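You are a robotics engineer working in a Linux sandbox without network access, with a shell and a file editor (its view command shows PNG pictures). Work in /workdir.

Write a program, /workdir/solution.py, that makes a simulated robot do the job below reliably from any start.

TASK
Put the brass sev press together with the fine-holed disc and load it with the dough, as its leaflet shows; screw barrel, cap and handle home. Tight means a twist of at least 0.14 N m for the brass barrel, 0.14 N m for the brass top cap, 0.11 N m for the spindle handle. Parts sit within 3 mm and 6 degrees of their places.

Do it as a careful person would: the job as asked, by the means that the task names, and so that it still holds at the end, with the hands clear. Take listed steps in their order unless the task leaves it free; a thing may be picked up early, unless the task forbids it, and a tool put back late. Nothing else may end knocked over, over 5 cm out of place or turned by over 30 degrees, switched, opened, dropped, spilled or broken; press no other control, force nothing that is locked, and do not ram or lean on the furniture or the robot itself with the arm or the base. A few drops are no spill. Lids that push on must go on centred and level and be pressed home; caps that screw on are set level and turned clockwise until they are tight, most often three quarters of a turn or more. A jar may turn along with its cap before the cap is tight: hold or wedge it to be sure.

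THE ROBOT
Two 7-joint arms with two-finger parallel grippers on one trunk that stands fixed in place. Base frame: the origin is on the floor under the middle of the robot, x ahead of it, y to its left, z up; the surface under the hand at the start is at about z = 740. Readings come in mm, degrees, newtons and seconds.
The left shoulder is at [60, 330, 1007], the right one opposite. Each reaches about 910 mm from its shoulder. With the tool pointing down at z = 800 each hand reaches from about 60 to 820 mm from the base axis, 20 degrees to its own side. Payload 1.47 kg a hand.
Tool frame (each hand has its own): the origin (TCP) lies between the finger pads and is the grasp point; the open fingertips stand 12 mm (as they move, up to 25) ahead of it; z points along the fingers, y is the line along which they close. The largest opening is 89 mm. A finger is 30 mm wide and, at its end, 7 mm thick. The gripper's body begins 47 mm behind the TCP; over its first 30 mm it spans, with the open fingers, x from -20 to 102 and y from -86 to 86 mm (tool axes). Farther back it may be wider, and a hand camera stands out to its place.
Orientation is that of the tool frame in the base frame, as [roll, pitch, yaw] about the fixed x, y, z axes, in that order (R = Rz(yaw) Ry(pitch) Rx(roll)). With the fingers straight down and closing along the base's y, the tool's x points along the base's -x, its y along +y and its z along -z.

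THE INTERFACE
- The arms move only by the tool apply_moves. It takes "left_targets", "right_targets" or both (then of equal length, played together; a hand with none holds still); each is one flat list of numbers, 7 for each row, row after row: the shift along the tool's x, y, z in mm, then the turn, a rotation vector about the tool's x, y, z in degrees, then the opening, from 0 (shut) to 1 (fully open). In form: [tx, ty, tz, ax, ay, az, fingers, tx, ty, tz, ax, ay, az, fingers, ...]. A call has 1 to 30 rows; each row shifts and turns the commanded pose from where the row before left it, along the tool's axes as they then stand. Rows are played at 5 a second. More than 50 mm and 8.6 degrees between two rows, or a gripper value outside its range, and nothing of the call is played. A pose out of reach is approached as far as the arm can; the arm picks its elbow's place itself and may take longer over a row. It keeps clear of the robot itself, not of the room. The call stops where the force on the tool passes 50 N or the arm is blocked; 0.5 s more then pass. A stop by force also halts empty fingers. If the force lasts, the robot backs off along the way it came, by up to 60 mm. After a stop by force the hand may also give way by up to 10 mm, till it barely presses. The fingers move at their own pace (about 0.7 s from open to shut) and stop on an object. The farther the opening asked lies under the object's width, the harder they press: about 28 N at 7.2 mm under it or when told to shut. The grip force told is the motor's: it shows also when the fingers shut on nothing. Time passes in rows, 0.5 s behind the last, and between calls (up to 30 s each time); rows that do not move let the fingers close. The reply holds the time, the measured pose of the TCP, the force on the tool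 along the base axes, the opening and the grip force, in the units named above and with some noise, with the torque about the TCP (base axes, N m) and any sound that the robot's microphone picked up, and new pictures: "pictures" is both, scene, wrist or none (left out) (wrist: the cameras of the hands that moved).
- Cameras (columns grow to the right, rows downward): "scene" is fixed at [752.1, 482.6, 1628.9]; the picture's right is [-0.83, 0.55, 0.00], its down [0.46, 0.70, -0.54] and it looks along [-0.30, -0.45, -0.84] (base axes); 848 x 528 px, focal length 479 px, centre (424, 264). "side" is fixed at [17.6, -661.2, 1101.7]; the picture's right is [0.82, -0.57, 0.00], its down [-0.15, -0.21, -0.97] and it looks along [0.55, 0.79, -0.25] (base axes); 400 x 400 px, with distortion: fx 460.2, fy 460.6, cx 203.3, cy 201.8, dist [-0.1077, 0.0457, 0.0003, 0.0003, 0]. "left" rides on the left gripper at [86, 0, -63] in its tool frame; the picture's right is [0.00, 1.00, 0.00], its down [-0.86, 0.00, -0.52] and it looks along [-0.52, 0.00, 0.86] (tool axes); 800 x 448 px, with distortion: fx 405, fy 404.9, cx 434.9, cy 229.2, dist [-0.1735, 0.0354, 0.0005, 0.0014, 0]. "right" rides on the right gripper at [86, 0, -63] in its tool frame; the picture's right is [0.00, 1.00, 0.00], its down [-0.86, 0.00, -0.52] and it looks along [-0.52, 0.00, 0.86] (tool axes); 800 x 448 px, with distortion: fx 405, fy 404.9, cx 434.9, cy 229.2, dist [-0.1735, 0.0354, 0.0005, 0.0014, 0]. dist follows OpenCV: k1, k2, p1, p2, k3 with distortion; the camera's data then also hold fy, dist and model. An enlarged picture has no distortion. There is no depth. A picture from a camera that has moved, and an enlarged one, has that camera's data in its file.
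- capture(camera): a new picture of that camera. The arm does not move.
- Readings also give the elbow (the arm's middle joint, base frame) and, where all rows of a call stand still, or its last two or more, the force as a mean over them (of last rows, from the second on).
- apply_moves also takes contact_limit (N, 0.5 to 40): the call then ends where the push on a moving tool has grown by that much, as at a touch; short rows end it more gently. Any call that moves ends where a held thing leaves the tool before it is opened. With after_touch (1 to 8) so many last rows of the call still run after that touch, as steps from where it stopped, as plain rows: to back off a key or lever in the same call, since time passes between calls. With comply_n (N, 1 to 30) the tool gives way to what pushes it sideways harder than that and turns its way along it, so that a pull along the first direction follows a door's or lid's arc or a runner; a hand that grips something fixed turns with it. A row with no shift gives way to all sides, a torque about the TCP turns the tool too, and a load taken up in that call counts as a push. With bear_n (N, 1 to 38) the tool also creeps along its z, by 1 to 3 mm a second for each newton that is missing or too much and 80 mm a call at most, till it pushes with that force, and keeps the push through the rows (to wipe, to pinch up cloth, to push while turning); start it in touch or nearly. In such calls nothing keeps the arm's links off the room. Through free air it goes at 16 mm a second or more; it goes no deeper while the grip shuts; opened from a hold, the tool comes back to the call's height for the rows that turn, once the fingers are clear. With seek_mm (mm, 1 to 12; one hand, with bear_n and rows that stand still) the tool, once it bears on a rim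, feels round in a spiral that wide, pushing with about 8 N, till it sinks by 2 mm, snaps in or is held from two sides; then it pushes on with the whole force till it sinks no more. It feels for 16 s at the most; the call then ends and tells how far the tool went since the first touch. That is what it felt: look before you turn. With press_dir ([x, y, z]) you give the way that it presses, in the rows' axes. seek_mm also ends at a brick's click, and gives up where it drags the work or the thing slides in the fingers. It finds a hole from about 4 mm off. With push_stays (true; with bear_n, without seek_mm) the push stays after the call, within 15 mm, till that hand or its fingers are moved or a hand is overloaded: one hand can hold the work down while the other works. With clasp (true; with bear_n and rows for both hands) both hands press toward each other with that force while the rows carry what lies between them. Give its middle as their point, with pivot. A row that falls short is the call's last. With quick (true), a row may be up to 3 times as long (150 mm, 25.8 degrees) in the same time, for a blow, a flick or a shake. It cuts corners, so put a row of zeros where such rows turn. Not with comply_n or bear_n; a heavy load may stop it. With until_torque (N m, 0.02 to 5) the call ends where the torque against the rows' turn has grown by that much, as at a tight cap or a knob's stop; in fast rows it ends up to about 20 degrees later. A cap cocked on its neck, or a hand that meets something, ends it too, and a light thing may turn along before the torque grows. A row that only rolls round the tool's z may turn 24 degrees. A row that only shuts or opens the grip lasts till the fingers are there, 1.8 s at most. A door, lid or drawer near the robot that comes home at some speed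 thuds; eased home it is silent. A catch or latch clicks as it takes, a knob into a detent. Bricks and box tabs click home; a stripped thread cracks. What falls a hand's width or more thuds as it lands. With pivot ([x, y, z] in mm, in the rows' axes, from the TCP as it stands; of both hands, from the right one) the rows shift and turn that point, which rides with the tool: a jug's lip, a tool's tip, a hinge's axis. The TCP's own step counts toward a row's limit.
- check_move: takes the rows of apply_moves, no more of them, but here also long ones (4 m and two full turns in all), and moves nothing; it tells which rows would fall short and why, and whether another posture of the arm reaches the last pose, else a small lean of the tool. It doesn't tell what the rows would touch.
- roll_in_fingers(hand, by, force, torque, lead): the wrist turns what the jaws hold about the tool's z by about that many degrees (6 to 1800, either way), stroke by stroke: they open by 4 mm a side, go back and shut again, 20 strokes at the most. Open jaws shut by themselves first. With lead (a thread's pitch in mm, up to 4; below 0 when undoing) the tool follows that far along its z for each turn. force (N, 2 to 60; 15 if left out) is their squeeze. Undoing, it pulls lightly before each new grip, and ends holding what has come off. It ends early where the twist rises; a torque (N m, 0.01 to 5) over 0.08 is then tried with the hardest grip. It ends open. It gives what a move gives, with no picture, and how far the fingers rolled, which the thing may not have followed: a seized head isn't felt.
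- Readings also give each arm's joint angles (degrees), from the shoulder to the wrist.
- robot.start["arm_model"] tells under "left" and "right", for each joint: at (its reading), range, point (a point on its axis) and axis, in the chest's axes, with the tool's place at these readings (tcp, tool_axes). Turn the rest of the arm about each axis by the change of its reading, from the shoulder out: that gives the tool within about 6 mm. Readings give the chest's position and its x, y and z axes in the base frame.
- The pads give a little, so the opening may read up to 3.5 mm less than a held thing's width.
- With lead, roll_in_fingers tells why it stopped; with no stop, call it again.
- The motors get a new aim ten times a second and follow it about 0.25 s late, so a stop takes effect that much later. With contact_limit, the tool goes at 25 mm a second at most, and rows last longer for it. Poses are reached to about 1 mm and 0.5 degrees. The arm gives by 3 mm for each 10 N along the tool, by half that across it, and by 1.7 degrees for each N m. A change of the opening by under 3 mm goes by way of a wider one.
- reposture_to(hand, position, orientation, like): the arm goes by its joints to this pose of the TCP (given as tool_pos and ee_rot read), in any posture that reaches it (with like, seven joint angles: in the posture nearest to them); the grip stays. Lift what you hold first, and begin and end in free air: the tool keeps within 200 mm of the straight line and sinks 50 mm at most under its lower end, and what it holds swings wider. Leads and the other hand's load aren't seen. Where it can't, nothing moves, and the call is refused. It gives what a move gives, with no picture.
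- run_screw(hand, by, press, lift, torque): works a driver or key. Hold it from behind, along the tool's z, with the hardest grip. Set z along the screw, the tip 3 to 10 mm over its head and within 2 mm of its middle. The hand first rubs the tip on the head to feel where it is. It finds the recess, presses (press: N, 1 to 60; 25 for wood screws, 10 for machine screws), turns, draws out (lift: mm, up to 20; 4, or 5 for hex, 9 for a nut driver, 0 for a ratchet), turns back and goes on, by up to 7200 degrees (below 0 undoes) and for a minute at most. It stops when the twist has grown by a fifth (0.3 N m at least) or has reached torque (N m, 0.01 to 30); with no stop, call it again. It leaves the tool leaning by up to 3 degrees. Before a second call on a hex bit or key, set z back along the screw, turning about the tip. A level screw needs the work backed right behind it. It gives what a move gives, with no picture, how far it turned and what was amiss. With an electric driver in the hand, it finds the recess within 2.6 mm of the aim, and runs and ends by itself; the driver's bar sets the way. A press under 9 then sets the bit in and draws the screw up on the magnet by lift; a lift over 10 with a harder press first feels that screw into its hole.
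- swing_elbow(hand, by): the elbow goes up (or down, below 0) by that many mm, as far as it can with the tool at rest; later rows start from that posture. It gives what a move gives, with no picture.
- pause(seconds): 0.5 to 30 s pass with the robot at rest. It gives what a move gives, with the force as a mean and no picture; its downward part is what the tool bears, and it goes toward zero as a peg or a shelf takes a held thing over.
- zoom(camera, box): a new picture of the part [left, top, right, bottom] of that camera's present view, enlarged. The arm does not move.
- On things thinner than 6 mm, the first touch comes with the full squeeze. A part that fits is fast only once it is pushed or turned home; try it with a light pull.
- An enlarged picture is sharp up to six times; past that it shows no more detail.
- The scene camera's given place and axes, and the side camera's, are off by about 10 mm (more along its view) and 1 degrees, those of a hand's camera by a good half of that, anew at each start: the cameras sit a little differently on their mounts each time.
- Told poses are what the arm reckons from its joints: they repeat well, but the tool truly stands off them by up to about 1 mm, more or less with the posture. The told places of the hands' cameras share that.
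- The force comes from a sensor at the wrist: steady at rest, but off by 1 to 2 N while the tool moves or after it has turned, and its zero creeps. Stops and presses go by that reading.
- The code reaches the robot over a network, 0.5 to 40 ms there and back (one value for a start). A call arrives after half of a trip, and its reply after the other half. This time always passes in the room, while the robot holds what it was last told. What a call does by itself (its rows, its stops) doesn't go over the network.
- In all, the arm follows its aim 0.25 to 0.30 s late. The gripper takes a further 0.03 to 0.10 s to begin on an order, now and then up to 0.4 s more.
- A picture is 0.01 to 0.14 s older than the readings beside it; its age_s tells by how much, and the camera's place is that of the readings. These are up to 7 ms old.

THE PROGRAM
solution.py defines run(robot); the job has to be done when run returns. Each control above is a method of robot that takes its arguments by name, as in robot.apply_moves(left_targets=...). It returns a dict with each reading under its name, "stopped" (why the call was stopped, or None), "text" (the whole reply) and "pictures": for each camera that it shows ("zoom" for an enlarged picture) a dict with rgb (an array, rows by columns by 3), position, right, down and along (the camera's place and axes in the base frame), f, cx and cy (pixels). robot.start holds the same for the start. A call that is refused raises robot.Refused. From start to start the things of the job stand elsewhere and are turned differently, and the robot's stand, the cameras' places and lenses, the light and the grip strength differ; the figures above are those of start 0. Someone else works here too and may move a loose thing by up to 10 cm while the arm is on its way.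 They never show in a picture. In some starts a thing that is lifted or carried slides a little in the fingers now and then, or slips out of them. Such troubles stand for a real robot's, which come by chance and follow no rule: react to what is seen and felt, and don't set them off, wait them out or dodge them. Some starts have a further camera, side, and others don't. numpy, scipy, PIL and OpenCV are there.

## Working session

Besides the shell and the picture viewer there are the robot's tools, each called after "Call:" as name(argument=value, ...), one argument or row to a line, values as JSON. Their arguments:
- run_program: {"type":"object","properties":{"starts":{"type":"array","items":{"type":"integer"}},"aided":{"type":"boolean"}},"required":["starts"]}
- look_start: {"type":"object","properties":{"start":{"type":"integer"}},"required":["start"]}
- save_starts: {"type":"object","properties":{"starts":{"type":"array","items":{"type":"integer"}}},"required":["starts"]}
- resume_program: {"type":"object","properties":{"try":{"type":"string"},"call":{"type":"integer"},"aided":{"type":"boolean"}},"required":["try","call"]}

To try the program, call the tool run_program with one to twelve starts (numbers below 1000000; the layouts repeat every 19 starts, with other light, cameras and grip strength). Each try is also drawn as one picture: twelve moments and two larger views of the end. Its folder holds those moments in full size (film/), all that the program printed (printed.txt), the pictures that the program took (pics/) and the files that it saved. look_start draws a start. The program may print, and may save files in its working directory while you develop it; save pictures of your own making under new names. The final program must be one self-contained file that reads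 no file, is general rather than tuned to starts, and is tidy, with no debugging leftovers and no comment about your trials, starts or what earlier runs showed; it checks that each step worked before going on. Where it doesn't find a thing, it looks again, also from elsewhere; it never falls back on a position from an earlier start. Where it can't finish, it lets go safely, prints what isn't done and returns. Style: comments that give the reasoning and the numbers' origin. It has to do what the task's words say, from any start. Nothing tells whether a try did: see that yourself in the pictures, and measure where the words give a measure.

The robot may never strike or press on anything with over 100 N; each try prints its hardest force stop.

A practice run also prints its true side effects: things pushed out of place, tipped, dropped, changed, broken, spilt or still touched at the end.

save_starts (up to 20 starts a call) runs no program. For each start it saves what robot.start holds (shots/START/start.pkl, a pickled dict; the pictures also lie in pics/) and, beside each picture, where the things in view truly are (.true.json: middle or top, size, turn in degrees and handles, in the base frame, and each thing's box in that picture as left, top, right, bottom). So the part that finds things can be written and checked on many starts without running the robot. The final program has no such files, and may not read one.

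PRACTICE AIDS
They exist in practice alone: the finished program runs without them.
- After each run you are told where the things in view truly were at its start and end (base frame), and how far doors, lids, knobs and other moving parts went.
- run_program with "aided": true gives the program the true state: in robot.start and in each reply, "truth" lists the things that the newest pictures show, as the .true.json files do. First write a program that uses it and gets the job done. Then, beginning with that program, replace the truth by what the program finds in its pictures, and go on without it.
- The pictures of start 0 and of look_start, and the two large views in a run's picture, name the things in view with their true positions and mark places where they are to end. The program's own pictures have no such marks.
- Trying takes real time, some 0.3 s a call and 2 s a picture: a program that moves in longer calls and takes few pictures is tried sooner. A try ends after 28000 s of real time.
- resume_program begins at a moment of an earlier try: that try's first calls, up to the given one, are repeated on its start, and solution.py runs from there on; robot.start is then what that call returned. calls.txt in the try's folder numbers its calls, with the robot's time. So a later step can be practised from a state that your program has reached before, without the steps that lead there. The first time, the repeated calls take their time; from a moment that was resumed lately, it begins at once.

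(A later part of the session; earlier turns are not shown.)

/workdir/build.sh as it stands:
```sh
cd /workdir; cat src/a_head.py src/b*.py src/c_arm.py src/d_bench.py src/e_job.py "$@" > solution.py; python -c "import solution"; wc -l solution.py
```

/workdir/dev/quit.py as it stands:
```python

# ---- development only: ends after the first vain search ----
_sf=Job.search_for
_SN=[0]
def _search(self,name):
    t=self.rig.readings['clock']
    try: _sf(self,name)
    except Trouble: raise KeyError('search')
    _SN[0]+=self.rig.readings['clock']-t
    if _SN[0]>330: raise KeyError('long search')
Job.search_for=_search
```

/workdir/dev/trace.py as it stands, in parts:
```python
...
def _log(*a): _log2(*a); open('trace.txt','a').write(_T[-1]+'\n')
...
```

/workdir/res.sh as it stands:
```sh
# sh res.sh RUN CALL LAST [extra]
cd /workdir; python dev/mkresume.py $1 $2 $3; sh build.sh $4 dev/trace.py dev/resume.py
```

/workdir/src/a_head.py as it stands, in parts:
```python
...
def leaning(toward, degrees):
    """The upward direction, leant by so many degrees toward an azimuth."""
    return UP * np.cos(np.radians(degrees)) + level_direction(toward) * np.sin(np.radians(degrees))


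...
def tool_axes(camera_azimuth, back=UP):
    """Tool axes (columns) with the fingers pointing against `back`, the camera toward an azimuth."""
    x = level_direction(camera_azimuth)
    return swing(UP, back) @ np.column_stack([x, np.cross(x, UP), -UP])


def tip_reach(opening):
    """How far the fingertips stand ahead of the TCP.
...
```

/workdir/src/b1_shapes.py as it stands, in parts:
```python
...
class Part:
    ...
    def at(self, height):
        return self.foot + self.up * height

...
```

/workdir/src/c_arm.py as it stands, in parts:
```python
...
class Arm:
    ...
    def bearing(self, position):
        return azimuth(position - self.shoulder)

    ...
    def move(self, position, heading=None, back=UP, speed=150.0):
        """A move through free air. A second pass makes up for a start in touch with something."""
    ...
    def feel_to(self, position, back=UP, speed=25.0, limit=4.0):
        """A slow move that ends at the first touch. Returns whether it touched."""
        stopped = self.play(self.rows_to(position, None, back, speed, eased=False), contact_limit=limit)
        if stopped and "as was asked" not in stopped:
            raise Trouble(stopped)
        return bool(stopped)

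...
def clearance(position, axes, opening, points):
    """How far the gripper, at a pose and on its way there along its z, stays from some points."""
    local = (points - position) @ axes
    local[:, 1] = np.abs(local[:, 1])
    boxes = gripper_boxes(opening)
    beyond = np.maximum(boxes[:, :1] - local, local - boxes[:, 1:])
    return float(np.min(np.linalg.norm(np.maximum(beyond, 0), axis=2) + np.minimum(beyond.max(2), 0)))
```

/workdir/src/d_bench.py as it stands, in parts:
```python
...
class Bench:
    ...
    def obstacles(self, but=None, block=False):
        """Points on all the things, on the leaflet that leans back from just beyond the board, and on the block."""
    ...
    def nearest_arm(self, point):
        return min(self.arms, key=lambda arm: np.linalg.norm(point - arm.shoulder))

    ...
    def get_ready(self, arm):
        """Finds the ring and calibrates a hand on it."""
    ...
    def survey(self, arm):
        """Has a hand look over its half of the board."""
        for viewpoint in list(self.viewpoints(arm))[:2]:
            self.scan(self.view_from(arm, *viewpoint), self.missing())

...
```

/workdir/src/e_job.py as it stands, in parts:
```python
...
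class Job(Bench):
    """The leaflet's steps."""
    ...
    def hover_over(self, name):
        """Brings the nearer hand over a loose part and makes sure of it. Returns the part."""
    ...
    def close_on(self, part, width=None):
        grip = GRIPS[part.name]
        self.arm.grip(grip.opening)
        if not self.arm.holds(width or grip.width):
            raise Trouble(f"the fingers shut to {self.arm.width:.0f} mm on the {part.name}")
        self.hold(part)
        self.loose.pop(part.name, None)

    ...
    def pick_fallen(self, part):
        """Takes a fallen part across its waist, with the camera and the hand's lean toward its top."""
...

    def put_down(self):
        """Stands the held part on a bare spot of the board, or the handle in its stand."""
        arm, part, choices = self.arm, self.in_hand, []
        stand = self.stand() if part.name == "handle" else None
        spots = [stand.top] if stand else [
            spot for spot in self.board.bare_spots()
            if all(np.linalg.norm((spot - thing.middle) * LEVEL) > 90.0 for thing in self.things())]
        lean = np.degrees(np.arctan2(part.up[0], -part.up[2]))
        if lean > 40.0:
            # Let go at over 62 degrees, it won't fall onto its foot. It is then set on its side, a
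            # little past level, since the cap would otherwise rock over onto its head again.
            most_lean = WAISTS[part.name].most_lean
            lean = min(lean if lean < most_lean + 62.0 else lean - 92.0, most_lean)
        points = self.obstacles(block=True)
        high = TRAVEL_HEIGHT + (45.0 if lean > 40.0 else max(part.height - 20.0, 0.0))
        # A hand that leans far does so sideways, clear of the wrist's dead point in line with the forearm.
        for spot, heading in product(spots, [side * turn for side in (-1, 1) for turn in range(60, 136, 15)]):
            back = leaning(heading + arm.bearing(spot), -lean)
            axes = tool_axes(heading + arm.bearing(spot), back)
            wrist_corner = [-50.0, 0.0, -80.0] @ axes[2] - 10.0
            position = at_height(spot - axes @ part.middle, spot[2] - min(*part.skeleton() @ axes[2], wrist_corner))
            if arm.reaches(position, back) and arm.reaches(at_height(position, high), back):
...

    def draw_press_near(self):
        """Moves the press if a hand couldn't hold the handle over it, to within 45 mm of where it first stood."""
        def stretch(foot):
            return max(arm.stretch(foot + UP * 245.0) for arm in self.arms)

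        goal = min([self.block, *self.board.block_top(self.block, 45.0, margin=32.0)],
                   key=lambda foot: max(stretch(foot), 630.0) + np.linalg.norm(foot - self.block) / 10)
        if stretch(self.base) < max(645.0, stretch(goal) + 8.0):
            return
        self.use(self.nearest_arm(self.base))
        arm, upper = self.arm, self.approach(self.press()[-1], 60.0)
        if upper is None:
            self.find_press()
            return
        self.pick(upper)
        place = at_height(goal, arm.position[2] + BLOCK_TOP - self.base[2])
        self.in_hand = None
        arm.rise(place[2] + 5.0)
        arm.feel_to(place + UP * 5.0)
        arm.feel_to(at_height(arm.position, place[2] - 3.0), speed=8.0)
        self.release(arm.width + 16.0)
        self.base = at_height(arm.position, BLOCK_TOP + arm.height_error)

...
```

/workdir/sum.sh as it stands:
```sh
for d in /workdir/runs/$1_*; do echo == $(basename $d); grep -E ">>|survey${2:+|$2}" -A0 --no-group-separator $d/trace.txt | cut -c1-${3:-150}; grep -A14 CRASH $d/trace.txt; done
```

Call:
resume_program(
  try="044_start181",
  call=208,
  aided=true,
)

```text
start 181: the program ran to its end; ended at 407 s after 60 calls; force stops 0; side effects: none; picture: runs/046_start181/film.png
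truly, at the start (base frame, mm): brass foot ring middle [468.0, 118.0, 775.0], turned -45.0 degrees; fine-holed disc middle [418.0, 357.0, 763.0], turned -88.0 degrees; gram dough roll middle [423.0, -4.0, 780.0], turned 151.0 degrees; brass piston middle [245.0, -10.0, 762.0], turned 10.0 degrees; brass barrel middle [343.0, 67.0, 797.0], turned 34.0 degrees; brass top cap middle [463.0, 291.0, 763.0], turned 94.0 degrees; spindle handle middle [481.0, -151.0, 802.0], turned -88.0 degrees; slotted disc middle [375.0, 266.0, 763.0], turned -88.0 degrees; star disc middle [328.0, 355.0, 763.0], turned -88.0 degrees; blue board middle [404.0, 107.0, 760.0], turned -88.0 degrees
truly, at the end (base frame, mm): brass foot ring middle [459.0, 120.0, 775.0], turned -67.0 degrees; brass barrel middle [459.0, 120.0, 822.0], turned 7.0 degrees; brass top cap middle [459.0, 120.0, 871.0], turned 76.0 degrees; spindle handle middle [481.0, -151.0, 802.0], turned -88.0 degrees; star disc middle [328.0, 355.0, 763.0], turned -88.0 degrees; slotted disc middle [375.0, 266.0, 763.0], turned -88.0 degrees; saffron napkin middle [483.0, -412.0, 760.0], its own corners [[573.0, -337.0, 741.0], [464.0, -367.0, 741.0], [414.0, -400.0, 741.0], [534.0, -479.0, 744.0]], 23% lying open; blue board middle [405.0, 107.0, 760.0], turned -88.0 degrees
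```

```bash
cd /workdir; grep -vE "twist|move|s0\.[0-5]|reposture" runs/046_start181/trace.txt | cut -c1-110 | head -28
```

```text
211 324s -- install cap
215 327s inspect cap[462.9,119.9,862.4] t0 s0.95 e[-0.0,-0.0,0.4]
215 327s -- screw_home cap
217 328s   rec cap[462.9,119.9,861.9] t0 s0.97 e[-0.2,-0.1,-0.1]
220 333s close_on left 21.90 [-0.2,0.2,42.5] w135
231 350s   rec cap[461.0,119.9,861.2] t0 s0.94 e[0.0,-0.1,0.2]
235 354s close_on left 20.80 [-0.2,-0.1,42.9] w136
246 373s   rec cap[459.2,120.2,859.3] t0 s0.91 e[0.2,-0.8,0.3]
252 379s close_on left 21.90 [0.6,-0.2,43.0] w136
264 395s   rec cap[459.3,119.3,858.6] t0 s0.87 e[0.4,-0.7,0.6]
268 407s >> Not done: handle.
268 407s >> cpu 3
```

```bash
cd /workdir; sh res.sh 044_start181 225 cap dev/quit.py
```

```text
state of call 225
1871 solution.py
```

Call:
resume_program(
  try="044_start181",
  call=225,
  aided=true,
)

```text
start 181: the program ran to its end; ended at 488 s after 62 calls; force stops 0; side effects: none; picture: runs/047_start181/film.png
truly, at the start (base frame, mm): brass foot ring middle [468.0, 118.0, 775.0], turned -45.0 degrees; fine-holed disc middle [418.0, 357.0, 763.0], turned -88.0 degrees; gram dough roll middle [423.0, -4.0, 780.0], turned 151.0 degrees; brass piston middle [245.0, -10.0, 762.0], turned 10.0 degrees; brass barrel middle [343.0, 67.0, 797.0], turned 34.0 degrees; brass top cap middle [463.0, 291.0, 763.0], turned 94.0 degrees; spindle handle middle [481.0, -151.0, 802.0], turned -88.0 degrees; slotted disc middle [375.0, 266.0, 763.0], turned -88.0 degrees; star disc middle [328.0, 355.0, 763.0], turned -88.0 degrees; blue board middle [404.0, 107.0, 760.0], turned -88.0 degrees
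truly, at the end (base frame, mm): brass foot ring middle [463.0, 120.0, 775.0], turned -56.0 degrees; brass barrel middle [463.0, 120.0, 822.0], turned 19.0 degrees; brass top cap middle [463.0, 120.0, 875.0], turned 87.0 degrees; spindle handle middle [481.0, -151.0, 802.0], turned -88.0 degrees; star disc middle [328.0, 355.0, 763.0], turned -88.0 degrees; blue board middle [405.0, 107.0, 760.0], turned -88.0 degrees; slotted disc middle [375.0, 266.0, 763.0], turned -88.0 degrees; sev press leaflet middle [759.0, 198.0, 873.0], turned -101.0 degrees
```

```bash
cd /workdir; grep -vE "twist|move|s0\.[0-5]|reposture" runs/047_start181/trace.txt | cut -c1-110 | head -24
```

```text
226 357s -- install cap
228 358s -- search_for cap
230 358s   rec cap[440.9,76.4,771.0] t90 s0.94 e[-9.2,-42.6,-104.0]
240 379s   rec cap[440.5,67.3,772.1] t90 s0.99 e[-9.6,-51.8,-102.9]
257 416s   rec cap[385.5,119.6,775.1] t38 s0.79 e[-69.5,-0.5,-89.6]
258 416s   rec cap[471.7,171.9,784.0] t94 s0.72 e[8.9,39.0,-92.0]
264 432s   rec cap[369.1,112.0,779.4] t89 s0.62 e[-80.9,-7.7,-95.4]
265 432s   rec cap[369.9,68.5,784.1] t89 s0.62 e[-80.1,-51.2,-90.6]
266 432s   rec cap[368.9,125.8,772.6] t91 s0.61 e[-107.1,5.5,-102.6]
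276 463s   rec cap[384.3,132.2,768.7] t37 s0.78 e[-70.8,11.0,-96.0]
277 463s   rec cap[444.7,42.2,777.1] t87 s0.63 e[-17.9,-90.7,-97.2]
278 463s   rec cap[419.7,40.9,766.2] t87 s0.61 e[-42.9,-92.1,-108.1]
279 463s   rec cap[375.3,133.5,756.9] t37 s0.77 e[-80.0,12.4,-107.7]
285 481s   rec cap[371.4,76.8,772.8] t90 s0.61 e[-78.6,-42.8,-102.1]
286 481s   rec cap[369.5,140.7,789.3] t90 s0.63 e[-80.5,21.1,-85.6]
287 481s   rec cap[462.5,174.2,774.4] t86 s0.65 e[-0.1,41.3,-99.6]
287 481s >> CRASH 1840, in run
    try: _run(robot)
         ~~~~^^^^^^^
  File "solution.py", line 1763, in run
    stage()
    ~~~~~^^
  File "solution.py", line 1868, in _build
    def _build(j): _restore(j); _go(j)
```

```bash
cd /workdir; ls dev; for f in dev/stage*.py dev/drop2.py; do echo "== $f"; cat $f; done 2>/dev/null | head -80
```

```text
bar.py
cal.py
d.py
drop.py
drop2.py
e30.py
e31.py
e32.py
e33.py
e34.py
ed.py
far.py
fitc.py
fk.py
geo.py
geo2.py
geo3.py
lib0.py
logs.py
main1.py
main2.py
main3.py
mkresume.py
mounts.pkl
quit.py
reg.py
resume.py
room.py
slides.py
t1.py
t2.py
t20.py
t21.py
t22.py
t23.py
t24.py
t25.py
t26.py
t27.py
t3.py
t4.py
t5.py
t6.py
t7.py
t8.py
t9.py
tr.py
trace.py
vis.py
x1.py
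x2.py
== dev/stage*.py
== dev/drop2.py

# ---- development only: lets each part fall once over the press ----
_DROP={}
_carry=Job.carry
def _dropping(self,foot):
    name=self.in_hand.name; arm=self.arm
    if not _DROP:
        rng=np.random.default_rng(int(abs(self.block[0])*1000)%9973); _DROP.update({n:rng.uniform(size=3) for n in DROPS}); _DROP['x']=0
    if name in _DROP:
        u=_DROP.pop(name); off=level_direction(u[0]*360)*(u[1]*4 if u[2]<.6 else u[1]*25)
        _carry(self,foot+off)
        arm.grip(arm.width+14); self.in_hand=None
        raise Trouble('test drop %.1f mm off'%np.linalg.norm(off))
    _carry(self,foot)
Job.carry=_dropping
DROPS=STEPS
```

```bash
cd /workdir/dev; python - <<'E'
import re,textwrap
s=open('../src/e_job.py').read()
pd=textwrap.dedent(s[s.index("    def put_down(self):"):s.index("    def draw_press_near")]).replace("def put_down","def _tip").replace("    points = self.obstacles(block=True)","    lean=68.0; points = self.obstacles(block=True)")
open('flip.py','w').write('''

# ---- development only: turns the cap onto its head, then rights it ----
'''+pd+'''
def _flip(self):
    first = self.nearest_arm(self.board.middle)
    for arm in sorted(self.arms, key=lambda arm: arm is not first):
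        self.get_ready(arm); self.survey(arm)
    for trial in range(2):
        part=self.hover_over('cap'); arm=self.arm
        pts=self.obstacles('cap',block=True); b=arm.bearing(part.middle)
        def pose(h):
            back=leaning(h+b,17.); return part.at(10.)+back*(tip_reach(59.)-3.5),back
        h=max(range(-120,121,10),key=lambda h:min(20,clearance(pose(h)[0],tool_axes(h+b,pose(h)[1]),76,pts))-abs(abs(h)-90)/30)
        p,back=pose(h); arm.opening=78.
        arm.move(p+back*140,h,back); arm.feel_to(p,back); self.close_on(part,59.); _tip(self)
        part=self.hover_over('cap'); _log('>> staged',part)
        for _ in range(3):
            if part.fallen:
                self.pick_fallen(part); self.put_down(); part=self.hover_over('cap'); _log('>> now',part)
        if part.fallen: break
def _b(self): _J[0]=self; _flip(self)
Job.build=_b
''')
E
cd /workdir; sh build.sh dev/trace.py dev/flip.py
```

```text
1896 solution.py
```

Call:
run_program(
  starts=[163,164,165,170],
  aided=true,
)

```text
start 163: the program ran to its end; ended at 130 s after 75 calls; force stops 0; side effects: none; picture: runs/048_start163/film.png
truly, at the start (base frame, mm): brass foot ring middle [462.0, 67.0, 775.0], turned -143.0 degrees; fine-holed disc middle [485.0, 300.0, 763.0], turned -90.0 degrees; gram dough roll middle [613.0, -212.0, 780.0], turned -87.0 degrees; brass piston middle [619.0, -87.0, 762.0], turned -25.0 degrees; brass barrel middle [582.0, 249.0, 797.0], turned 132.0 degrees; brass top cap middle [361.0, 117.0, 763.0], turned 147.0 degrees; spindle handle middle [535.0, -210.0, 802.0], turned -90.0 degrees; slotted disc middle [440.0, 210.0, 763.0], turned -90.0 degrees; star disc middle [395.0, 300.0, 763.0], turned -90.0 degrees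; blue board middle [465.0, 50.0, 760.0], turned -90.0 degrees
truly, at the end (base frame, mm): brass foot ring middle [462.0, 67.0, 775.0], turned -143.0 degrees; fine-holed disc middle [485.0, 300.0, 763.0], turned -90.0 degrees; gram dough roll middle [613.0, -212.0, 780.0], turned -87.0 degrees; brass piston middle [619.0, -87.0, 762.0], turned -25.0 degrees; brass barrel middle [582.0, 249.0, 797.0], turned 132.0 degrees; brass top cap middle [374.0, 40.0, 763.0], turned 146.0 degrees; spindle handle middle [535.0, -210.0, 802.0], turned -90.0 degrees; star disc middle [395.0, 300.0, 763.0], turned -90.0 degrees; slotted disc middle [440.0, 210.0, 763.0], turned -90.0 degrees; saffron napkin middle [533.0, -462.0, 760.0], its own corners [[623.0, -387.0, 741.0], [514.0, -417.0, 741.0], [464.0, -450.0, 741.0], [584.0, -529.0, 744.0]], 23% lying open

start 164: the program ran to its end; ended at 413 s after 206 calls; force stops 0; side effects: none; picture: runs/048_start164/film.png
truly, at the start (base frame, mm): brass foot ring middle [510.0, 162.0, 775.0], turned 13.0 degrees; fine-holed disc middle [529.0, 407.0, 763.0], turned -89.0 degrees; gram dough roll middle [388.0, 81.0, 780.0], turned 143.0 degrees; brass piston middle [416.0, 188.0, 762.0], turned -34.0 degrees; brass barrel middle [609.0, 334.0, 797.0], turned 67.0 degrees; brass top cap middle [517.0, -21.0, 763.0], turned -10.0 degrees; spindle handle middle [586.0, -102.0, 802.0], turned -89.0 degrees; slotted disc middle [485.0, 317.0, 763.0], turned -89.0 degrees; star disc middle [439.0, 406.0, 763.0], turned -89.0 degrees; blue board middle [512.0, 157.0, 760.0], turned -89.0 degrees; saffron napkin middle [583.0, -362.0, 760.0], its own corners [[673.0, -287.0, 741.0], [564.0, -317.0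, 741.0], [514.0, -350.0, 741.0], [634.0, -429.0, 744.0]], 23% lying open
truly, at the end (base frame, mm): brass foot ring middle [525.0, 136.0, 775.0], turned 13.0 degrees; fine-holed disc middle [529.0, 407.0, 763.0], turned -89.0 degrees; gram dough roll middle [388.0, 81.0, 780.0], turned 143.0 degrees; brass piston middle [416.0, 188.0, 762.0], turned -34.0 degrees; brass barrel middle [609.0, 334.0, 797.0], turned 67.0 degrees; brass top cap middle [400.0, -100.0, 763.0], turned -1.0 degrees; spindle handle middle [586.0, -102.0, 802.0], turned -89.0 degrees; star disc middle [439.0, 406.0, 763.0], turned -89.0 degrees; slotted disc middle [485.0, 317.0, 763.0], turned -89.0 degrees; saffron napkin middle [583.0, -362.0, 760.0], its own corners [[673.0, -287.0, 741.0], [564.0, -317.0, 741.0], [514.0, -350.0, 741.0], [634.0, -429.0, 744.0]], 23% lying open; blue board middle [512.0, 157.0, 760.0], turned -89.0 degrees

start 165: the program ran to its end; ended at 442 s after 210 calls; force stops 0; side effects: none; picture: runs/048_start165/film.png
truly, at the start (base frame, mm): brass foot ring middle [441.0, 110.0, 775.0], turned -151.0 degrees; fine-holed disc middle [418.0, 366.0, 763.0], turned -89.0 degrees; gram dough roll middle [260.0, 200.0, 780.0], turned -60.0 degrees; brass piston middle [340.0, -187.0, 762.0], turned -20.0 degrees; brass barrel middle [516.0, 361.0, 797.0], turned -132.0 degrees; brass top cap middle [521.0, -46.0, 763.0], turned -87.0 degrees; spindle handle middle [476.0, -143.0, 802.0], turned -89.0 degrees; blue board middle [402.0, 116.0, 760.0], turned -89.0 degrees; star disc middle [328.0, 365.0, 763.0], turned -89.0 degrees; slotted disc middle [375.0, 275.0, 763.0], turned -89.0 degrees; sev press leaflet middle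 [749.0, 246.0, 873.0], turned -75.0 degrees
truly, at the end (base frame, mm): brass foot ring middle [441.0, 110.0, 775.0], turned -151.0 degrees; fine-holed disc middle [418.0, 366.0, 763.0], turned -89.0 degrees; gram dough roll middle [260.0, 200.0, 780.0], turned -60.0 degrees; brass piston middle [340.0, -187.0, 762.0], turned -20.0 degrees; brass barrel middle [516.0, 361.0, 797.0], turned -132.0 degrees; brass top cap middle [310.0, 19.0, 763.0], turned 123.0 degrees; spindle handle middle [476.0, -143.0, 802.0], turned -89.0 degrees; star disc middle [328.0, 365.0, 763.0], turned -89.0 degrees; slotted disc middle [375.0, 275.0, 763.0], turned -89.0 degrees; saffron napkin middle [483.0, -412.0, 760.0], its own corners [[573.0, -338.0, 741.0], [464.0, -367.0, 741.0], [414.0, -400.0, 741.0], [533.0, -479.0, 744.0]], 23% lying open; blue board middle [402.0, 116.0, 760.0], turned -89.0 degrees

start 170: the program ran to its end; ended at 183 s after 93 calls; force stops 0; side effects: none; picture: runs/048_start170/film.png
truly, at the start (base frame, mm): brass foot ring middle [509.0, 52.0, 775.0], turned 132.0 degrees; fine-holed disc middle [471.0, 311.0, 763.0], turned -90.0 degrees; gram dough roll middle [345.0, 72.0, 780.0], turned 68.0 degrees; brass piston middle [305.0, -8.0, 762.0], turned -112.0 degrees; brass barrel middle [336.0, 174.0, 797.0], turned 6.0 degrees; brass top cap middle [411.0, -58.0, 763.0], turned 62.0 degrees; spindle handle middle [521.0, -199.0, 802.0], turned -90.0 degrees; slotted disc middle [426.0, 221.0, 763.0], turned -90.0 degrees; star disc middle [381.0, 311.0, 763.0], turned -90.0 degrees; blue board middle [451.0, 61.0, 760.0], turned -90.0 degrees
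truly, at the end (base frame, mm): brass foot ring middle [509.0, 52.0, 775.0], turned 132.0 degrees; fine-holed disc middle [471.0, 311.0, 763.0], turned -90.0 degrees; gram dough roll middle [345.0, 72.0, 780.0], turned 68.0 degrees; brass piston middle [305.0, -8.0, 762.0], turned -112.0 degrees; brass barrel middle [336.0, 174.0, 797.0], turned 6.0 degrees; brass top cap middle [363.0, -171.0, 763.0], turned 14.0 degrees; spindle handle middle [521.0, -199.0, 802.0], turned -90.0 degrees; star disc middle [381.0, 311.0, 763.0], turned -90.0 degrees; slotted disc middle [426.0, 221.0, 763.0], turned -90.0 degrees; saffron napkin middle [533.0, -462.0, 760.0], its own corners [[623.0, -387.0, 741.0], [514.0, -417.0, 741.0], [464.0, -450.0, 741.0], [584.0, -529.0, 744.0]], 23% lying open
```

```bash
cd /workdir; sh sum.sh 048 | grep -vE "survey|cpu|Not done" | cut -c1-110
```

```text
== 048_start163
70 115s >> Stopped: the fingers shut to 0 mm on the cap.
== 048_start164
22 44s >> Looking for the ring again: the views of the ring don't agree.
103 171s >> staged cap[435.1,-58.3,775.3] t179 s0.89 e[-1.0,0.5,-0.7]
123 217s >> now cap[420.4,-54.9,779.9] t90 s0.85 e[-0.5,0.8,0.8]
142 253s >> now cap[429.9,-43.6,749.5] t0 s0.92 e[-1.1,0.4,-0.5]
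163 309s >> staged cap[371.1,-74.2,775.3] t179 s0.87 e[-0.9,0.6,-0.7]
183 359s >> now cap[386.3,-95.8,780.0] t90 s0.81 e[-1.0,0.5,0.0]
202 403s >> now cap[399.6,-99.9,749.8] t0 s0.93 e[-0.4,0.2,-0.2]
== 048_start165
84 150s >> staged cap[362.1,-48.9,776.3] t179 s0.89 e[0.2,-0.0,0.3]
104 201s >> now cap[353.6,-74.9,779.8] t90 s0.83 e[0.5,-0.0,0.9]
124 246s >> now cap[365.1,-68.6,750.7] t0 s0.92 e[0.0,-0.5,0.7]
147 302s >> staged cap[323.0,-54.4,776.1] t179 s0.91 e[0.1,-0.5,0.1]
185 385s >> now cap[326.7,-33.4,780.5] t90 s0.84 e[0.4,0.5,0.5]
207 434s >> now cap[309.7,18.6,749.2] t0 s0.91 e[-0.2,-0.4,-0.8]
== 048_start170
83 156s >> staged cap[360.2,-165.8,775.3] t179 s0.88 e[-0.8,-1.0,-0.7]
90 175s >> Stopped: stopped in row 10 (right hand): the held thing left the tool; the commanded pose is now th
```

```bash
cd /workdir; sh build.sh dev/quit.py dev/trace.py
```

```text
1843 solution.py
```

Call:
run_program(
  starts=[184,185,186,187,188,189,190,191,192,193,194,195],
  aided=true,
)

```text
start 184: the program ran to its end; ended at 635 s after 454 calls; force stops 0; side effects: none; picture: runs/049_start184/film.png
truly, at the start (base frame, mm): brass foot ring middle [441.0, 110.0, 775.0], turned -151.0 degrees; fine-holed disc middle [418.0, 366.0, 763.0], turned -89.0 degrees; gram dough roll middle [260.0, 200.0, 780.0], turned -60.0 degrees; brass piston middle [340.0, -187.0, 762.0], turned -20.0 degrees; brass barrel middle [516.0, 361.0, 797.0], turned -132.0 degrees; brass top cap middle [521.0, -46.0, 763.0], turned -87.0 degrees; spindle handle middle [476.0, -143.0, 802.0], turned -89.0 degrees; slotted disc middle [375.0, 275.0, 763.0], turned -89.0 degrees; star disc middle [328.0, 365.0, 763.0], turned -89.0 degrees; blue board middle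 [402.0, 116.0, 760.0], turned -89.0 degrees; sev press leaflet middle [749.0, 246.0, 873.0], turned -75.0 degrees; saffron napkin middle [483.0, -412.0, 760.0], its own corners [[573.0, -338.0, 741.0], [464.0, -367.0, 741.0], [414.0, -400.0, 741.0], [533.0, -479.0, 744.0]], 23% lying open
truly, at the end (base frame, mm): brass foot ring middle [415.0, 134.0, 775.0], turned -171.0 degrees; fine-holed disc middle [414.0, 134.0, 773.0], turned -169.0 degrees; gram dough roll middle [415.0, 134.0, 804.0], turned -69.0 degrees; brass piston middle [415.0, 134.0, 847.0], turned -39.0 degrees; brass barrel middle [415.0, 134.0, 822.0], turned -152.0 degrees; brass top cap middle [415.0, 134.0, 871.0], turned -114.0 degrees; spindle handle middle [415.0, 134.0, 914.0], turned -90.0 degrees; star disc middle [328.0, 365.0, 763.0], turned -89.0 degrees; slotted disc middle [375.0, 275.0, 763.0], turned -89.0 degrees; saffron napkin middle [483.0, -412.0, 760.0], its own corners [[573.0, -338.0, 741.0], [464.0, -367.0, 741.0], [414.0, -400.0, 741.0], [533.0, -479.0, 744.0]], 23% lying open; blue board middle [402.0, 116.0, 760.0], turned -89.0 degrees

start 185: the program ran to its end; ended at 666 s after 435 calls; force stops 0; side effects: none; picture: runs/049_start185/film.png
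truly, at the start (base frame, mm): brass foot ring middle [465.0, 11.0, 775.0], turned -76.0 degrees; fine-holed disc middle [423.0, 250.0, 763.0], turned -90.0 degrees; gram dough roll middle [574.0, -94.0, 780.0], turned -76.0 degrees; brass piston middle [284.0, -260.0, 762.0], turned 100.0 degrees; brass barrel middle [471.0, 124.0, 797.0], turned -16.0 degrees; brass top cap middle [329.0, 36.0, 763.0], turned -19.0 degrees; spindle handle middle [478.0, -260.0, 802.0], turned -90.0 degrees; slotted disc middle [379.0, 159.0, 763.0], turned -90.0 degrees; blue board middle [405.0, -1.0, 760.0], turned -90.0 degrees; star disc middle [333.0, 249.0, 763.0], turned -90.0 degrees; sev press leaflet middle [779.0, 110.0, 873.0], turned -87.0 degrees; saffron napkin middle [483.0, -512.0, 760.0], its own corners [[573.0, -437.0, 741.0], [464.0, -467.0, 741.0], [414.0, -500.0, 741.0], [534.0, -579.0, 744.0]], 23% lying open
truly, at the end (base frame, mm): brass foot ring middle [462.0, 20.0, 775.0], turned -111.0 degrees; fine-holed disc middle [462.0, 21.0, 773.0], turned -162.0 degrees; gram dough roll middle [464.0, 20.0, 804.0], turned -106.0 degrees; brass piston middle [463.0, 21.0, 847.0], turned 74.0 degrees; brass barrel middle [462.0, 20.0, 822.0], turned -52.0 degrees; brass top cap middle [462.0, 20.0, 871.0], turned -43.0 degrees; spindle handle middle [462.0, 20.0, 914.0], turned -107.0 degrees; star disc middle [334.0, 249.0, 763.0], turned -90.0 degrees; saffron napkin middle [483.0, -512.0, 760.0], its own corners [[573.0, -437.0, 741.0], [464.0, -467.0, 741.0], [414.0, -500.0, 741.0], [534.0, -579.0, 744.0]], 23% lying open; slotted disc middle [379.0, 159.0, 763.0], turned -90.0 degrees

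start 186: the program ran to its end; ended at 637 s after 427 calls; force stops 0; side effects: none; picture: runs/049_start186/film.png
truly, at the start (base frame, mm): brass foot ring middle [516.0, -16.0, 775.0], turned -118.0 degrees; fine-holed disc middle [533.0, 224.0, 763.0], turned -91.0 degrees; gram dough roll middle [373.0, -104.0, 780.0], turned 144.0 degrees; brass piston middle [400.0, -253.0, 762.0], turned 17.0 degrees; brass barrel middle [419.0, 87.0, 797.0], turned -93.0 degrees; brass top cap middle [635.0, -143.0, 763.0], turned 96.0 degrees; spindle handle middle [571.0, -287.0, 802.0], turned -91.0 degrees; slotted disc middle [486.0, 135.0, 763.0], turned -91.0 degrees; star disc middle [443.0, 226.0, 763.0], turned -91.0 degrees; blue board middle [507.0, -26.0, 760.0], turned -91.0 degrees; sev press leaflet middle [808.0, 237.0, 873.0], turned -89.0 degrees; saffron napkin middle [583.0, -512.0, 760.0], its own corners [[673.0, -437.0, 741.0], [564.0, -467.0, 741.0], [514.0, -500.0, 741.0], [634.0, -579.0, 744.0]], 23% lying open
truly, at the end (base frame, mm): brass foot ring middle [517.0, -12.0, 775.0], turned -155.0 degrees; fine-holed disc middle [518.0, -12.0, 773.0], turned -135.0 degrees; gram dough roll middle [517.0, -12.0, 804.0], turned 111.0 degrees; brass piston middle [518.0, -12.0, 847.0], turned -5.0 degrees; brass barrel middle [517.0, -12.0, 822.0], turned -133.0 degrees; brass top cap middle [517.0, -12.0, 871.0], turned 66.0 degrees; spindle handle middle [517.0, -12.0, 914.0], turned -115.0 degrees; star disc middle [443.0, 226.0, 763.0], turned -91.0 degrees; slotted disc middle [486.0, 135.0, 763.0], turned -91.0 degrees; saffron napkin middle [583.0, -512.0, 760.0], its own corners [[673.0, -437.0, 741.0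], [564.0, -467.0, 741.0], [514.0, -500.0, 741.0], [634.0, -579.0, 744.0]], 23% lying open

start 187: the program ran to its end; ended at 621 s after 433 calls; force stops 0; side effects: none; picture: runs/049_start187/film.png
truly, at the start (base frame, mm): brass foot ring middle [597.0, 48.0, 775.0], turned -135.0 degrees; fine-holed disc middle [585.0, 323.0, 763.0], turned -91.0 degrees; gram dough roll middle [400.0, -149.0, 780.0], turned 165.0 degrees; brass piston middle [602.0, -110.0, 762.0], turned 123.0 degrees; brass barrel middle [616.0, 184.0, 797.0], turned -34.0 degrees; brass top cap middle [385.0, 0.0, 761.0], turned 98.0 degrees; spindle handle middle [630.0, -187.0, 802.0], turned -91.0 degrees; blue board middle [563.0, 74.0, 760.0], turned -91.0 degrees; saffron napkin middle [633.0, -412.0, 760.0], its own corners [[723.0, -337.0, 741.0], [614.0, -367.0, 741.0], [564.0, -400.0, 741.0], [684.0, -479.0, 744.0]], 23% lying open; star disc middle [495.0, 324.0, 763.0], turned -91.0 degrees
truly, at the end (base frame, mm): brass foot ring middle [598.0, 50.0, 775.0], turned -178.0 degrees; fine-holed disc middle [598.0, 51.0, 773.0], turned -140.0 degrees; gram dough roll middle [598.0, 49.0, 804.0], turned 125.0 degrees; brass piston middle [598.0, 49.0, 847.0], turned 97.0 degrees; brass barrel middle [598.0, 50.0, 822.0], turned -81.0 degrees; brass top cap middle [598.0, 50.0, 871.0], turned 67.0 degrees; spindle handle middle [598.0, 50.0, 914.0], turned -110.0 degrees; star disc middle [495.0, 324.0, 763.0], turned -91.0 degrees; slotted disc middle [539.0, 234.0, 763.0], turned -91.0 degrees; saffron napkin middle [633.0, -412.0, 760.0], its own corners [[723.0, -337.0, 741.0], [614.0, -367.0, 741.0], [564.0, -400.0, 741.0], [684.0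, -479.0, 744.0]], 23% lying open

start 188: the program ran to its end; ended at 681 s after 471 calls; force stops 0; side effects: none; picture: runs/049_start188/film.png
truly, at the start (base frame, mm): brass foot ring middle [458.0, 178.0, 775.0], turned -56.0 degrees; fine-holed disc middle [433.0, 410.0, 763.0], turned -90.0 degrees; gram dough roll middle [310.0, 296.0, 780.0], turned -51.0 degrees; brass piston middle [258.0, 82.0, 762.0], turned -137.0 degrees; brass barrel middle [553.0, 134.0, 797.0], turned 24.0 degrees; brass top cap middle [380.0, -172.0, 760.0], turned 73.0 degrees; spindle handle middle [484.0, -100.0, 802.0], turned -90.0 degrees; slotted disc middle [389.0, 320.0, 763.0], turned -90.0 degrees; star disc middle [343.0, 410.0, 763.0], turned -90.0 degrees; saffron napkin middle [483.0, -362.0, 760.0], its own corners [[573.0, -287.0, 741.0], [464.0, -317.0, 741.0], [414.0, -350.0, 741.0], [534.0, -429.0, 744.0]], 23% lying open; blue board middle [414.0, 160.0, 760.0], turned -90.0 degrees; red checked tea towel middle [709.0, -395.0, 767.0], its own corners [[835.0, -430.0, 745.0], [733.0, -394.0, 741.0], [570.0, -355.0, 743.0], [707.0, -322.0, 741.0]], 18% lying open
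truly, at the end (base frame, mm): brass foot ring middle [456.0, 182.0, 775.0], turned -60.0 degrees; fine-holed disc middle [456.0, 183.0, 773.0], turned 152.0 degrees; gram dough roll middle [455.0, 182.0, 804.0], turned -57.0 degrees; brass piston middle [456.0, 182.0, 847.0], turned -133.0 degrees; brass barrel middle [456.0, 182.0, 822.0], turned 19.0 degrees; brass top cap middle [456.0, 182.0, 871.0], turned 73.0 degrees; spindle handle middle [456.0, 182.0, 914.0], turned -91.0 degrees; star disc middle [344.0, 410.0, 763.0], turned -90.0 degrees; slotted disc middle [389.0, 320.0, 763.0], turned -90.0 degrees; saffron napkin middle [483.0, -362.0, 760.0], its own corners [[573.0, -287.0, 741.0], [464.0, -317.0, 741.0], [414.0, -350.0, 741.0], [534.0, -429.0, 744.0]], 23% lying open; blue board middle [415.0, 160.0, 760.0], turned -90.0 degrees

start 189: the program ran to its end; ended at 622 s after 428 calls; force stops 0; side effects: none; picture: runs/049_start189/film.png
truly, at the start (base frame, mm): brass foot ring middle [509.0, 52.0, 775.0], turned 132.0 degrees; fine-holed disc middle [471.0, 311.0, 763.0], turned -90.0 degrees; gram dough roll middle [345.0, 72.0, 780.0], turned 68.0 degrees; brass piston middle [305.0, -8.0, 762.0], turned -112.0 degrees; brass barrel middle [336.0, 174.0, 797.0], turned 6.0 degrees; brass top cap middle [411.0, -58.0, 763.0], turned 62.0 degrees; spindle handle middle [521.0, -199.0, 802.0], turned -90.0 degrees; slotted disc middle [426.0, 221.0, 763.0], turned -90.0 degrees; blue board middle [451.0, 61.0, 760.0], turned -90.0 degrees; star disc middle [381.0, 311.0, 763.0], turned -90.0 degrees
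truly, at the end (base frame, mm): brass foot ring middle [476.0, 56.0, 775.0], turned 109.0 degrees; fine-holed disc middle [476.0, 56.0, 773.0], turned -112.0 degrees; gram dough roll middle [477.0, 57.0, 804.0], turned 45.0 degrees; brass piston middle [475.0, 56.0, 847.0], turned -132.0 degrees; brass barrel middle [476.0, 56.0, 822.0], turned -20.0 degrees; brass top cap middle [476.0, 56.0, 871.0], turned 36.0 degrees; spindle handle middle [476.0, 56.0, 914.0], turned -105.0 degrees; star disc middle [381.0, 311.0, 763.0], turned -90.0 degrees; slotted disc middle [426.0, 221.0, 763.0], turned -90.0 degrees; saffron napkin middle [533.0, -462.0, 760.0], its own corners [[623.0, -387.0, 741.0], [514.0, -417.0, 741.0], [464.0, -450.0, 741.0], [584.0, -529.0, 744.0]], 23% lying open

start 190: the program ran to its end; ended at 643 s after 436 calls; force stops 0; side effects: none; picture: runs/049_start190/film.png
truly, at the start (base frame, mm): brass foot ring middle [433.0, 91.0, 775.0], turned -90.0 degrees; fine-holed disc middle [423.0, 341.0, 763.0], turned -90.0 degrees; gram dough roll middle [552.0, -224.0, 780.0], turned -80.0 degrees; brass piston middle [413.0, -219.0, 762.0], turned 158.0 degrees; brass barrel middle [521.0, 180.0, 797.0], turned -164.0 degrees; brass top cap middle [516.0, -68.0, 763.0], turned -21.0 degrees; spindle handle middle [473.0, -169.0, 802.0], turned -90.0 degrees; slotted disc middle [378.0, 251.0, 763.0], turned -90.0 degrees; blue board middle [403.0, 91.0, 760.0], turned -90.0 degrees; star disc middle [333.0, 341.0, 763.0], turned -90.0 degrees; saffron napkin middle [483.0, -412.0, 760.0], its own corners [[573.0, -337.0, 741.0], [464.0, -367.0, 741.0], [414.0, -400.0, 741.0], [534.0, -479.0, 744.0]], 23%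 lying open; sev press leaflet middle [722.0, 302.0, 873.0], turned -81.0 degrees
truly, at the end (base frame, mm): brass foot ring middle [429.0, 94.0, 775.0], turned -124.0 degrees; fine-holed disc middle [430.0, 94.0, 773.0], turned -169.0 degrees; gram dough roll middle [428.0, 95.0, 804.0], turned -109.0 degrees; brass piston middle [430.0, 95.0, 847.0], turned 136.0 degrees; brass barrel middle [429.0, 94.0, 822.0], turned 158.0 degrees; brass top cap middle [429.0, 94.0, 871.0], turned -41.0 degrees; spindle handle middle [429.0, 94.0, 914.0], turned -94.0 degrees; star disc middle [333.0, 341.0, 763.0], turned -90.0 degrees; saffron napkin middle [483.0, -412.0, 760.0], its own corners [[573.0, -337.0, 741.0], [464.0, -367.0, 741.0], [414.0, -400.0, 741.0], [534.0, -479.0, 744.0]], 23% lying open; slotted disc middle [378.0, 251.0, 763.0], turned -90.0 degrees; sev press leaflet middle [722.0, 302.0, 873.0], turned -81.0 degrees; blue board middle [403.0, 92.0, 760.0], turned -90.0 degrees

start 191: the program ran to its end; ended at 624 s after 443 calls; force stops 0; side effects: none; picture: runs/049_start191/film.png
truly, at the start (base frame, mm): brass foot ring middle [554.0, 25.0, 775.0], turned 151.0 degrees; fine-holed disc middle [531.0, 258.0, 763.0], turned -90.0 degrees; gram dough roll middle [564.0, 129.0, 780.0], turned 11.0 degrees; brass piston middle [486.0, -276.0, 762.0], turned -144.0 degrees; brass barrel middle [648.0, 137.0, 797.0], turned 168.0 degrees; brass top cap middle [693.0, -109.0, 760.0], turned -47.0 degrees; spindle handle middle [583.0, -252.0, 802.0], turned -90.0 degrees; slotted disc middle [487.0, 168.0, 763.0], turned -90.0 degrees; star disc middle [441.0, 258.0, 763.0], turned -90.0 degrees; blue board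 middle [512.0, 8.0, 760.0], turned -90.0 degrees
truly, at the end (base frame, mm): brass foot ring middle [551.0, 29.0, 775.0], turned 139.0 degrees; fine-holed disc middle [551.0, 30.0, 773.0], turned -127.0 degrees; gram dough roll middle [551.0, 29.0, 804.0], turned 3.0 degrees; brass piston middle [550.0, 29.0, 847.0], turned -163.0 degrees; brass barrel middle [551.0, 29.0, 822.0], turned 151.0 degrees; brass top cap middle [551.0, 29.0, 871.0], turned -76.0 degrees; spindle handle middle [551.0, 29.0, 914.0], turned -104.0 degrees; star disc middle [442.0, 258.0, 763.0], turned -90.0 degrees; slotted disc middle [487.0, 168.0, 763.0], turned -90.0 degrees; saffron napkin middle [583.0, -512.0, 760.0], its own corners [[673.0, -437.0, 741.0], [564.0, -467.0, 741.0], [514.0, -500.0, 741.0], [634.0, -579.0, 744.0]], 23% lying open

start 192: the program ran to its end; ended at 686 s after 449 calls; force stops 0; side effects: none; picture: runs/049_start192/film.png
truly, at the start (base frame, mm): brass foot ring middle [509.0, -27.0, 775.0], turned 174.0 degrees; fine-holed disc middle [485.0, 250.0, 763.0], turned -90.0 degrees; gram dough roll middle [405.0, -233.0, 780.0], turned 55.0 degrees; brass piston middle [614.0, -197.0, 762.0], turned 127.0 degrees; brass barrel middle [600.0, 101.0, 797.0], turned -116.0 degrees; brass top cap middle [331.0, 48.0, 763.0], turned -123.0 degrees; spindle handle middle [535.0, -260.0, 802.0], turned -90.0 degrees; slotted disc middle [440.0, 160.0, 763.0], turned -90.0 degrees; star disc middle [395.0, 250.0, 763.0], turned -90.0 degrees; blue board middle [465.0, 0.0, 760.0], turned -90.0 degrees; sev press leaflet middle [814.0, 176.0, 873.0], turned -70.0 degrees; saffron napkin middle [533.0, -512.0, 760.0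], its own corners [[623.0, -437.0, 741.0], [514.0, -467.0, 741.0], [464.0, -500.0, 741.0], [584.0, -579.0, 744.0]], 23% lying open
truly, at the end (base frame, mm): brass foot ring middle [505.0, -17.0, 775.0], turned 139.0 degrees; fine-holed disc middle [505.0, -16.0, 773.0], turned -121.0 degrees; gram dough roll middle [506.0, -17.0, 804.0], turned 28.0 degrees; brass piston middle [504.0, -17.0, 847.0], turned 99.0 degrees; brass barrel middle [505.0, -17.0, 822.0], turned -146.0 degrees; brass top cap middle [505.0, -17.0, 871.0], turned -156.0 degrees; spindle handle middle [505.0, -17.0, 914.0], turned -98.0 degrees; star disc middle [395.0, 250.0, 763.0], turned -90.0 degrees; slotted disc middle [440.0, 160.0, 763.0], turned -90.0 degrees; saffron napkin middle [533.0, -512.0, 760.0], its own corners [[623.0, -437.0, 741.0], [514.0, -467.0, 741.0], [464.0, -500.0, 741.0], [584.0, -579.0, 744.0]], 23% lying open

start 193: the program ran to its end; ended at 666 s after 478 calls; force stops 0; side effects: none; picture: runs/049_start193/film.png
truly, at the start (base frame, mm): brass foot ring middle [477.0, 9.0, 775.0], turned 178.0 degrees; fine-holed disc middle [431.0, 287.0, 763.0], turned -90.0 degrees; gram dough roll middle [323.0, -267.0, 780.0], turned 33.0 degrees; brass piston middle [237.0, -73.0, 761.0], turned -93.0 degrees; brass barrel middle [361.0, -52.0, 797.0], turned -42.0 degrees; brass top cap middle [268.0, 101.0, 763.0], turned -168.0 degrees; spindle handle middle [485.0, -223.0, 802.0], turned -90.0 degrees; blue board middle [413.0, 36.0, 760.0], turned -90.0 degrees; slotted disc middle [387.0, 196.0, 763.0], turned -90.0 degrees; saffron napkin middle [483.0, -462.0, 760.0], its own corners [[573.0, -387.0, 741.0], [464.0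, -417.0, 741.0], [414.0, -450.0, 741.0], [534.0, -529.0, 744.0]], 23% lying open; star disc middle [341.0, 286.0, 763.0], turned -90.0 degrees; sev press leaflet middle [758.0, 200.0, 873.0], turned -76.0 degrees; red checked tea towel middle [709.0, -495.0, 767.0], its own corners [[835.0, -530.0, 745.0], [733.0, -494.0, 741.0], [570.0, -455.0, 743.0], [707.0, -422.0, 741.0]], 18% lying open
truly, at the end (base frame, mm): brass foot ring middle [434.0, 59.0, 775.0], turned 136.0 degrees; fine-holed disc middle [433.0, 58.0, 773.0], turned -134.0 degrees; gram dough roll middle [433.0, 58.0, 804.0], turned -4.0 degrees; brass piston middle [434.0, 60.0, 847.0], turned -130.0 degrees; brass barrel middle [434.0, 59.0, 822.0], turned -84.0 degrees; brass top cap middle [434.0, 59.0, 871.0], turned 160.0 degrees; spindle handle middle [434.0, 59.0, 914.0], turned -104.0 degrees; star disc middle [341.0, 286.0, 763.0], turned -90.0 degrees; saffron napkin middle [483.0, -462.0, 760.0], its own corners [[573.0, -387.0, 741.0], [464.0, -417.0, 741.0], [414.0, -450.0, 741.0], [534.0, -529.0, 744.0]], 23% lying open; slotted disc middle [387.0, 196.0, 763.0], turned -90.0 degrees

start 194: the program ran to its end; ended at 650 s after 453 calls; force stops 0; side effects: none; picture: runs/049_start194/film.png
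truly, at the start (base frame, mm): brass foot ring middle [474.0, 142.0, 775.0], turned 95.0 degrees; fine-holed disc middle [433.0, 354.0, 763.0], turned -90.0 degrees; gram dough roll middle [288.0, -110.0, 780.0], turned 9.0 degrees; brass piston middle [283.0, -179.0, 762.0], turned -127.0 degrees; brass barrel middle [305.0, 62.0, 797.0], turned -1.0 degrees; brass top cap middle [556.0, -224.0, 761.0], turned 59.0 degrees; spindle handle middle [485.0, -156.0, 802.0], turned -90.0 degrees; slotted disc middle [388.0, 264.0, 763.0], turned -90.0 degrees; star disc middle [343.0, 353.0, 763.0], turned -90.0 degrees; blue board middle [414.0, 104.0, 760.0], turned -90.0 degrees; sev press leaflet middle [759.0, 261.0, 873.0], turned -81.0 degrees
truly, at the end (base frame, mm): brass foot ring middle [469.0, 149.0, 775.0], turned 75.0 degrees; fine-holed disc middle [470.0, 149.0, 773.0], turned -110.0 degrees; gram dough roll middle [470.0, 148.0, 804.0], turned -4.0 degrees; brass piston middle [469.0, 149.0, 847.0], turned -134.0 degrees; brass barrel middle [469.0, 149.0, 822.0], turned -20.0 degrees; brass top cap middle [469.0, 149.0, 871.0], turned 53.0 degrees; spindle handle middle [469.0, 149.0, 914.0], turned -92.0 degrees; star disc middle [343.0, 353.0, 763.0], turned -90.0 degrees; saffron napkin middle [483.0, -412.0, 760.0], its own corners [[573.0, -338.0, 741.0], [464.0, -367.0, 741.0], [414.0, -400.0, 741.0], [533.0, -479.0, 744.0]], 23% lying open; slotted disc middle [388.0, 264.0, 763.0], turned -90.0 degrees; blue board middle [415.0, 104.0, 760.0], turned -90.0 degrees

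start 195: the program ran to its end; ended at 621 s after 417 calls; force stops 0; side effects: none; picture: runs/049_start195/film.png
truly, at the start (base frame, mm): brass foot ring middle [552.0, 27.0, 775.0], turned -5.0 degrees; fine-holed disc middle [535.0, 250.0, 763.0], turned -90.0 degrees; gram dough roll middle [646.0, 57.0, 780.0], turned 113.0 degrees; brass piston middle [653.0, -134.0, 762.0], turned 50.0 degrees; brass barrel middle [418.0, 96.0, 797.0], turned -77.0 degrees; brass top cap middle [473.0, -155.0, 763.0], turned -33.0 degrees; spindle handle middle [585.0, -260.0, 802.0], turned -90.0 degrees; slotted disc middle [490.0, 160.0, 763.0], turned -90.0 degrees; star disc middle [445.0, 250.0, 763.0], turned -90.0 degrees; blue board middle [515.0, 0.0, 760.0], turned -90.0 degrees; saffron napkin middle [583.0, -512.0, 760.0], its own corners [[673.0, -437.0, 741.0], [564.0, -467.0, 741.0], [514.0, -500.0, 741.0], [634.0, -579.0, 744.0]], 23% lying open
truly, at the end (base frame, mm): brass foot ring middle [548.0, 29.0, 775.0], turned -33.0 degrees; fine-holed disc middle [548.0, 30.0, 773.0], turned -102.0 degrees; gram dough roll middle [548.0, 29.0, 804.0], turned 89.0 degrees; brass piston middle [547.0, 30.0, 847.0], turned 31.0 degrees; brass barrel middle [548.0, 29.0, 822.0], turned -104.0 degrees; brass top cap middle [548.0, 29.0, 871.0], turned -47.0 degrees; spindle handle middle [548.0, 29.0, 914.0], turned -108.0 degrees; star disc middle [445.0, 250.0, 763.0], turned -90.0 degrees; slotted disc middle [490.0, 160.0, 763.0], turned -90.0 degrees; saffron napkin middle [583.0, -512.0, 760.0], its own corners [[673.0, -437.0, 741.0], [564.0, -467.0, 741.0], [514.0, -500.0, 741.0], [634.0, -579.0, 744.0]], 23% lying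 open
```

```bash
cd /workdir; sh sum.sh 049 | grep -vE "is home|survey|cpu|put together" | cut -c1-110;  grep -h "is home" runs/049_*/trace.txt | awk '{print $5,$10}' | sort | awk '{a[$1]=a[$1]" "$2} END{for(k in a) print k,a[k]}'
```

```text
== 049_start184
21 37s >> Looking for the ring again: the ring's rim wasn't felt where it was seen.
== 049_start185
== 049_start186
== 049_start187
== 049_start188
88 138s >> Trouble with the barrel: the barrel is no longer between the fingers.
== 049_start189
== 049_start190
== 049_start191
152 223s >> Trouble with the dough: stopped in row 7 (left hand): the held thing left the tool; the commanded 
== 049_start192
== 049_start193
52 65s >> Looking for the ring again: the ring is hard to make out.
== 049_start194
87 124s >> Trouble with the barrel: the barrel is no longer between the fingers.
== 049_start195
barrel  0.24 0.40 0.41 0.44 0.45 0.45 0.46 0.47 0.48 0.49 0.49 0.50
cap  0.26 0.38 0.39 0.42 0.45 0.46 0.46 0.47 0.47 0.47 0.49 0.49
handle  0.15 0.18 0.20 0.20 0.21 0.22 0.22 0.23 0.24 0.24 0.26 0.27
```

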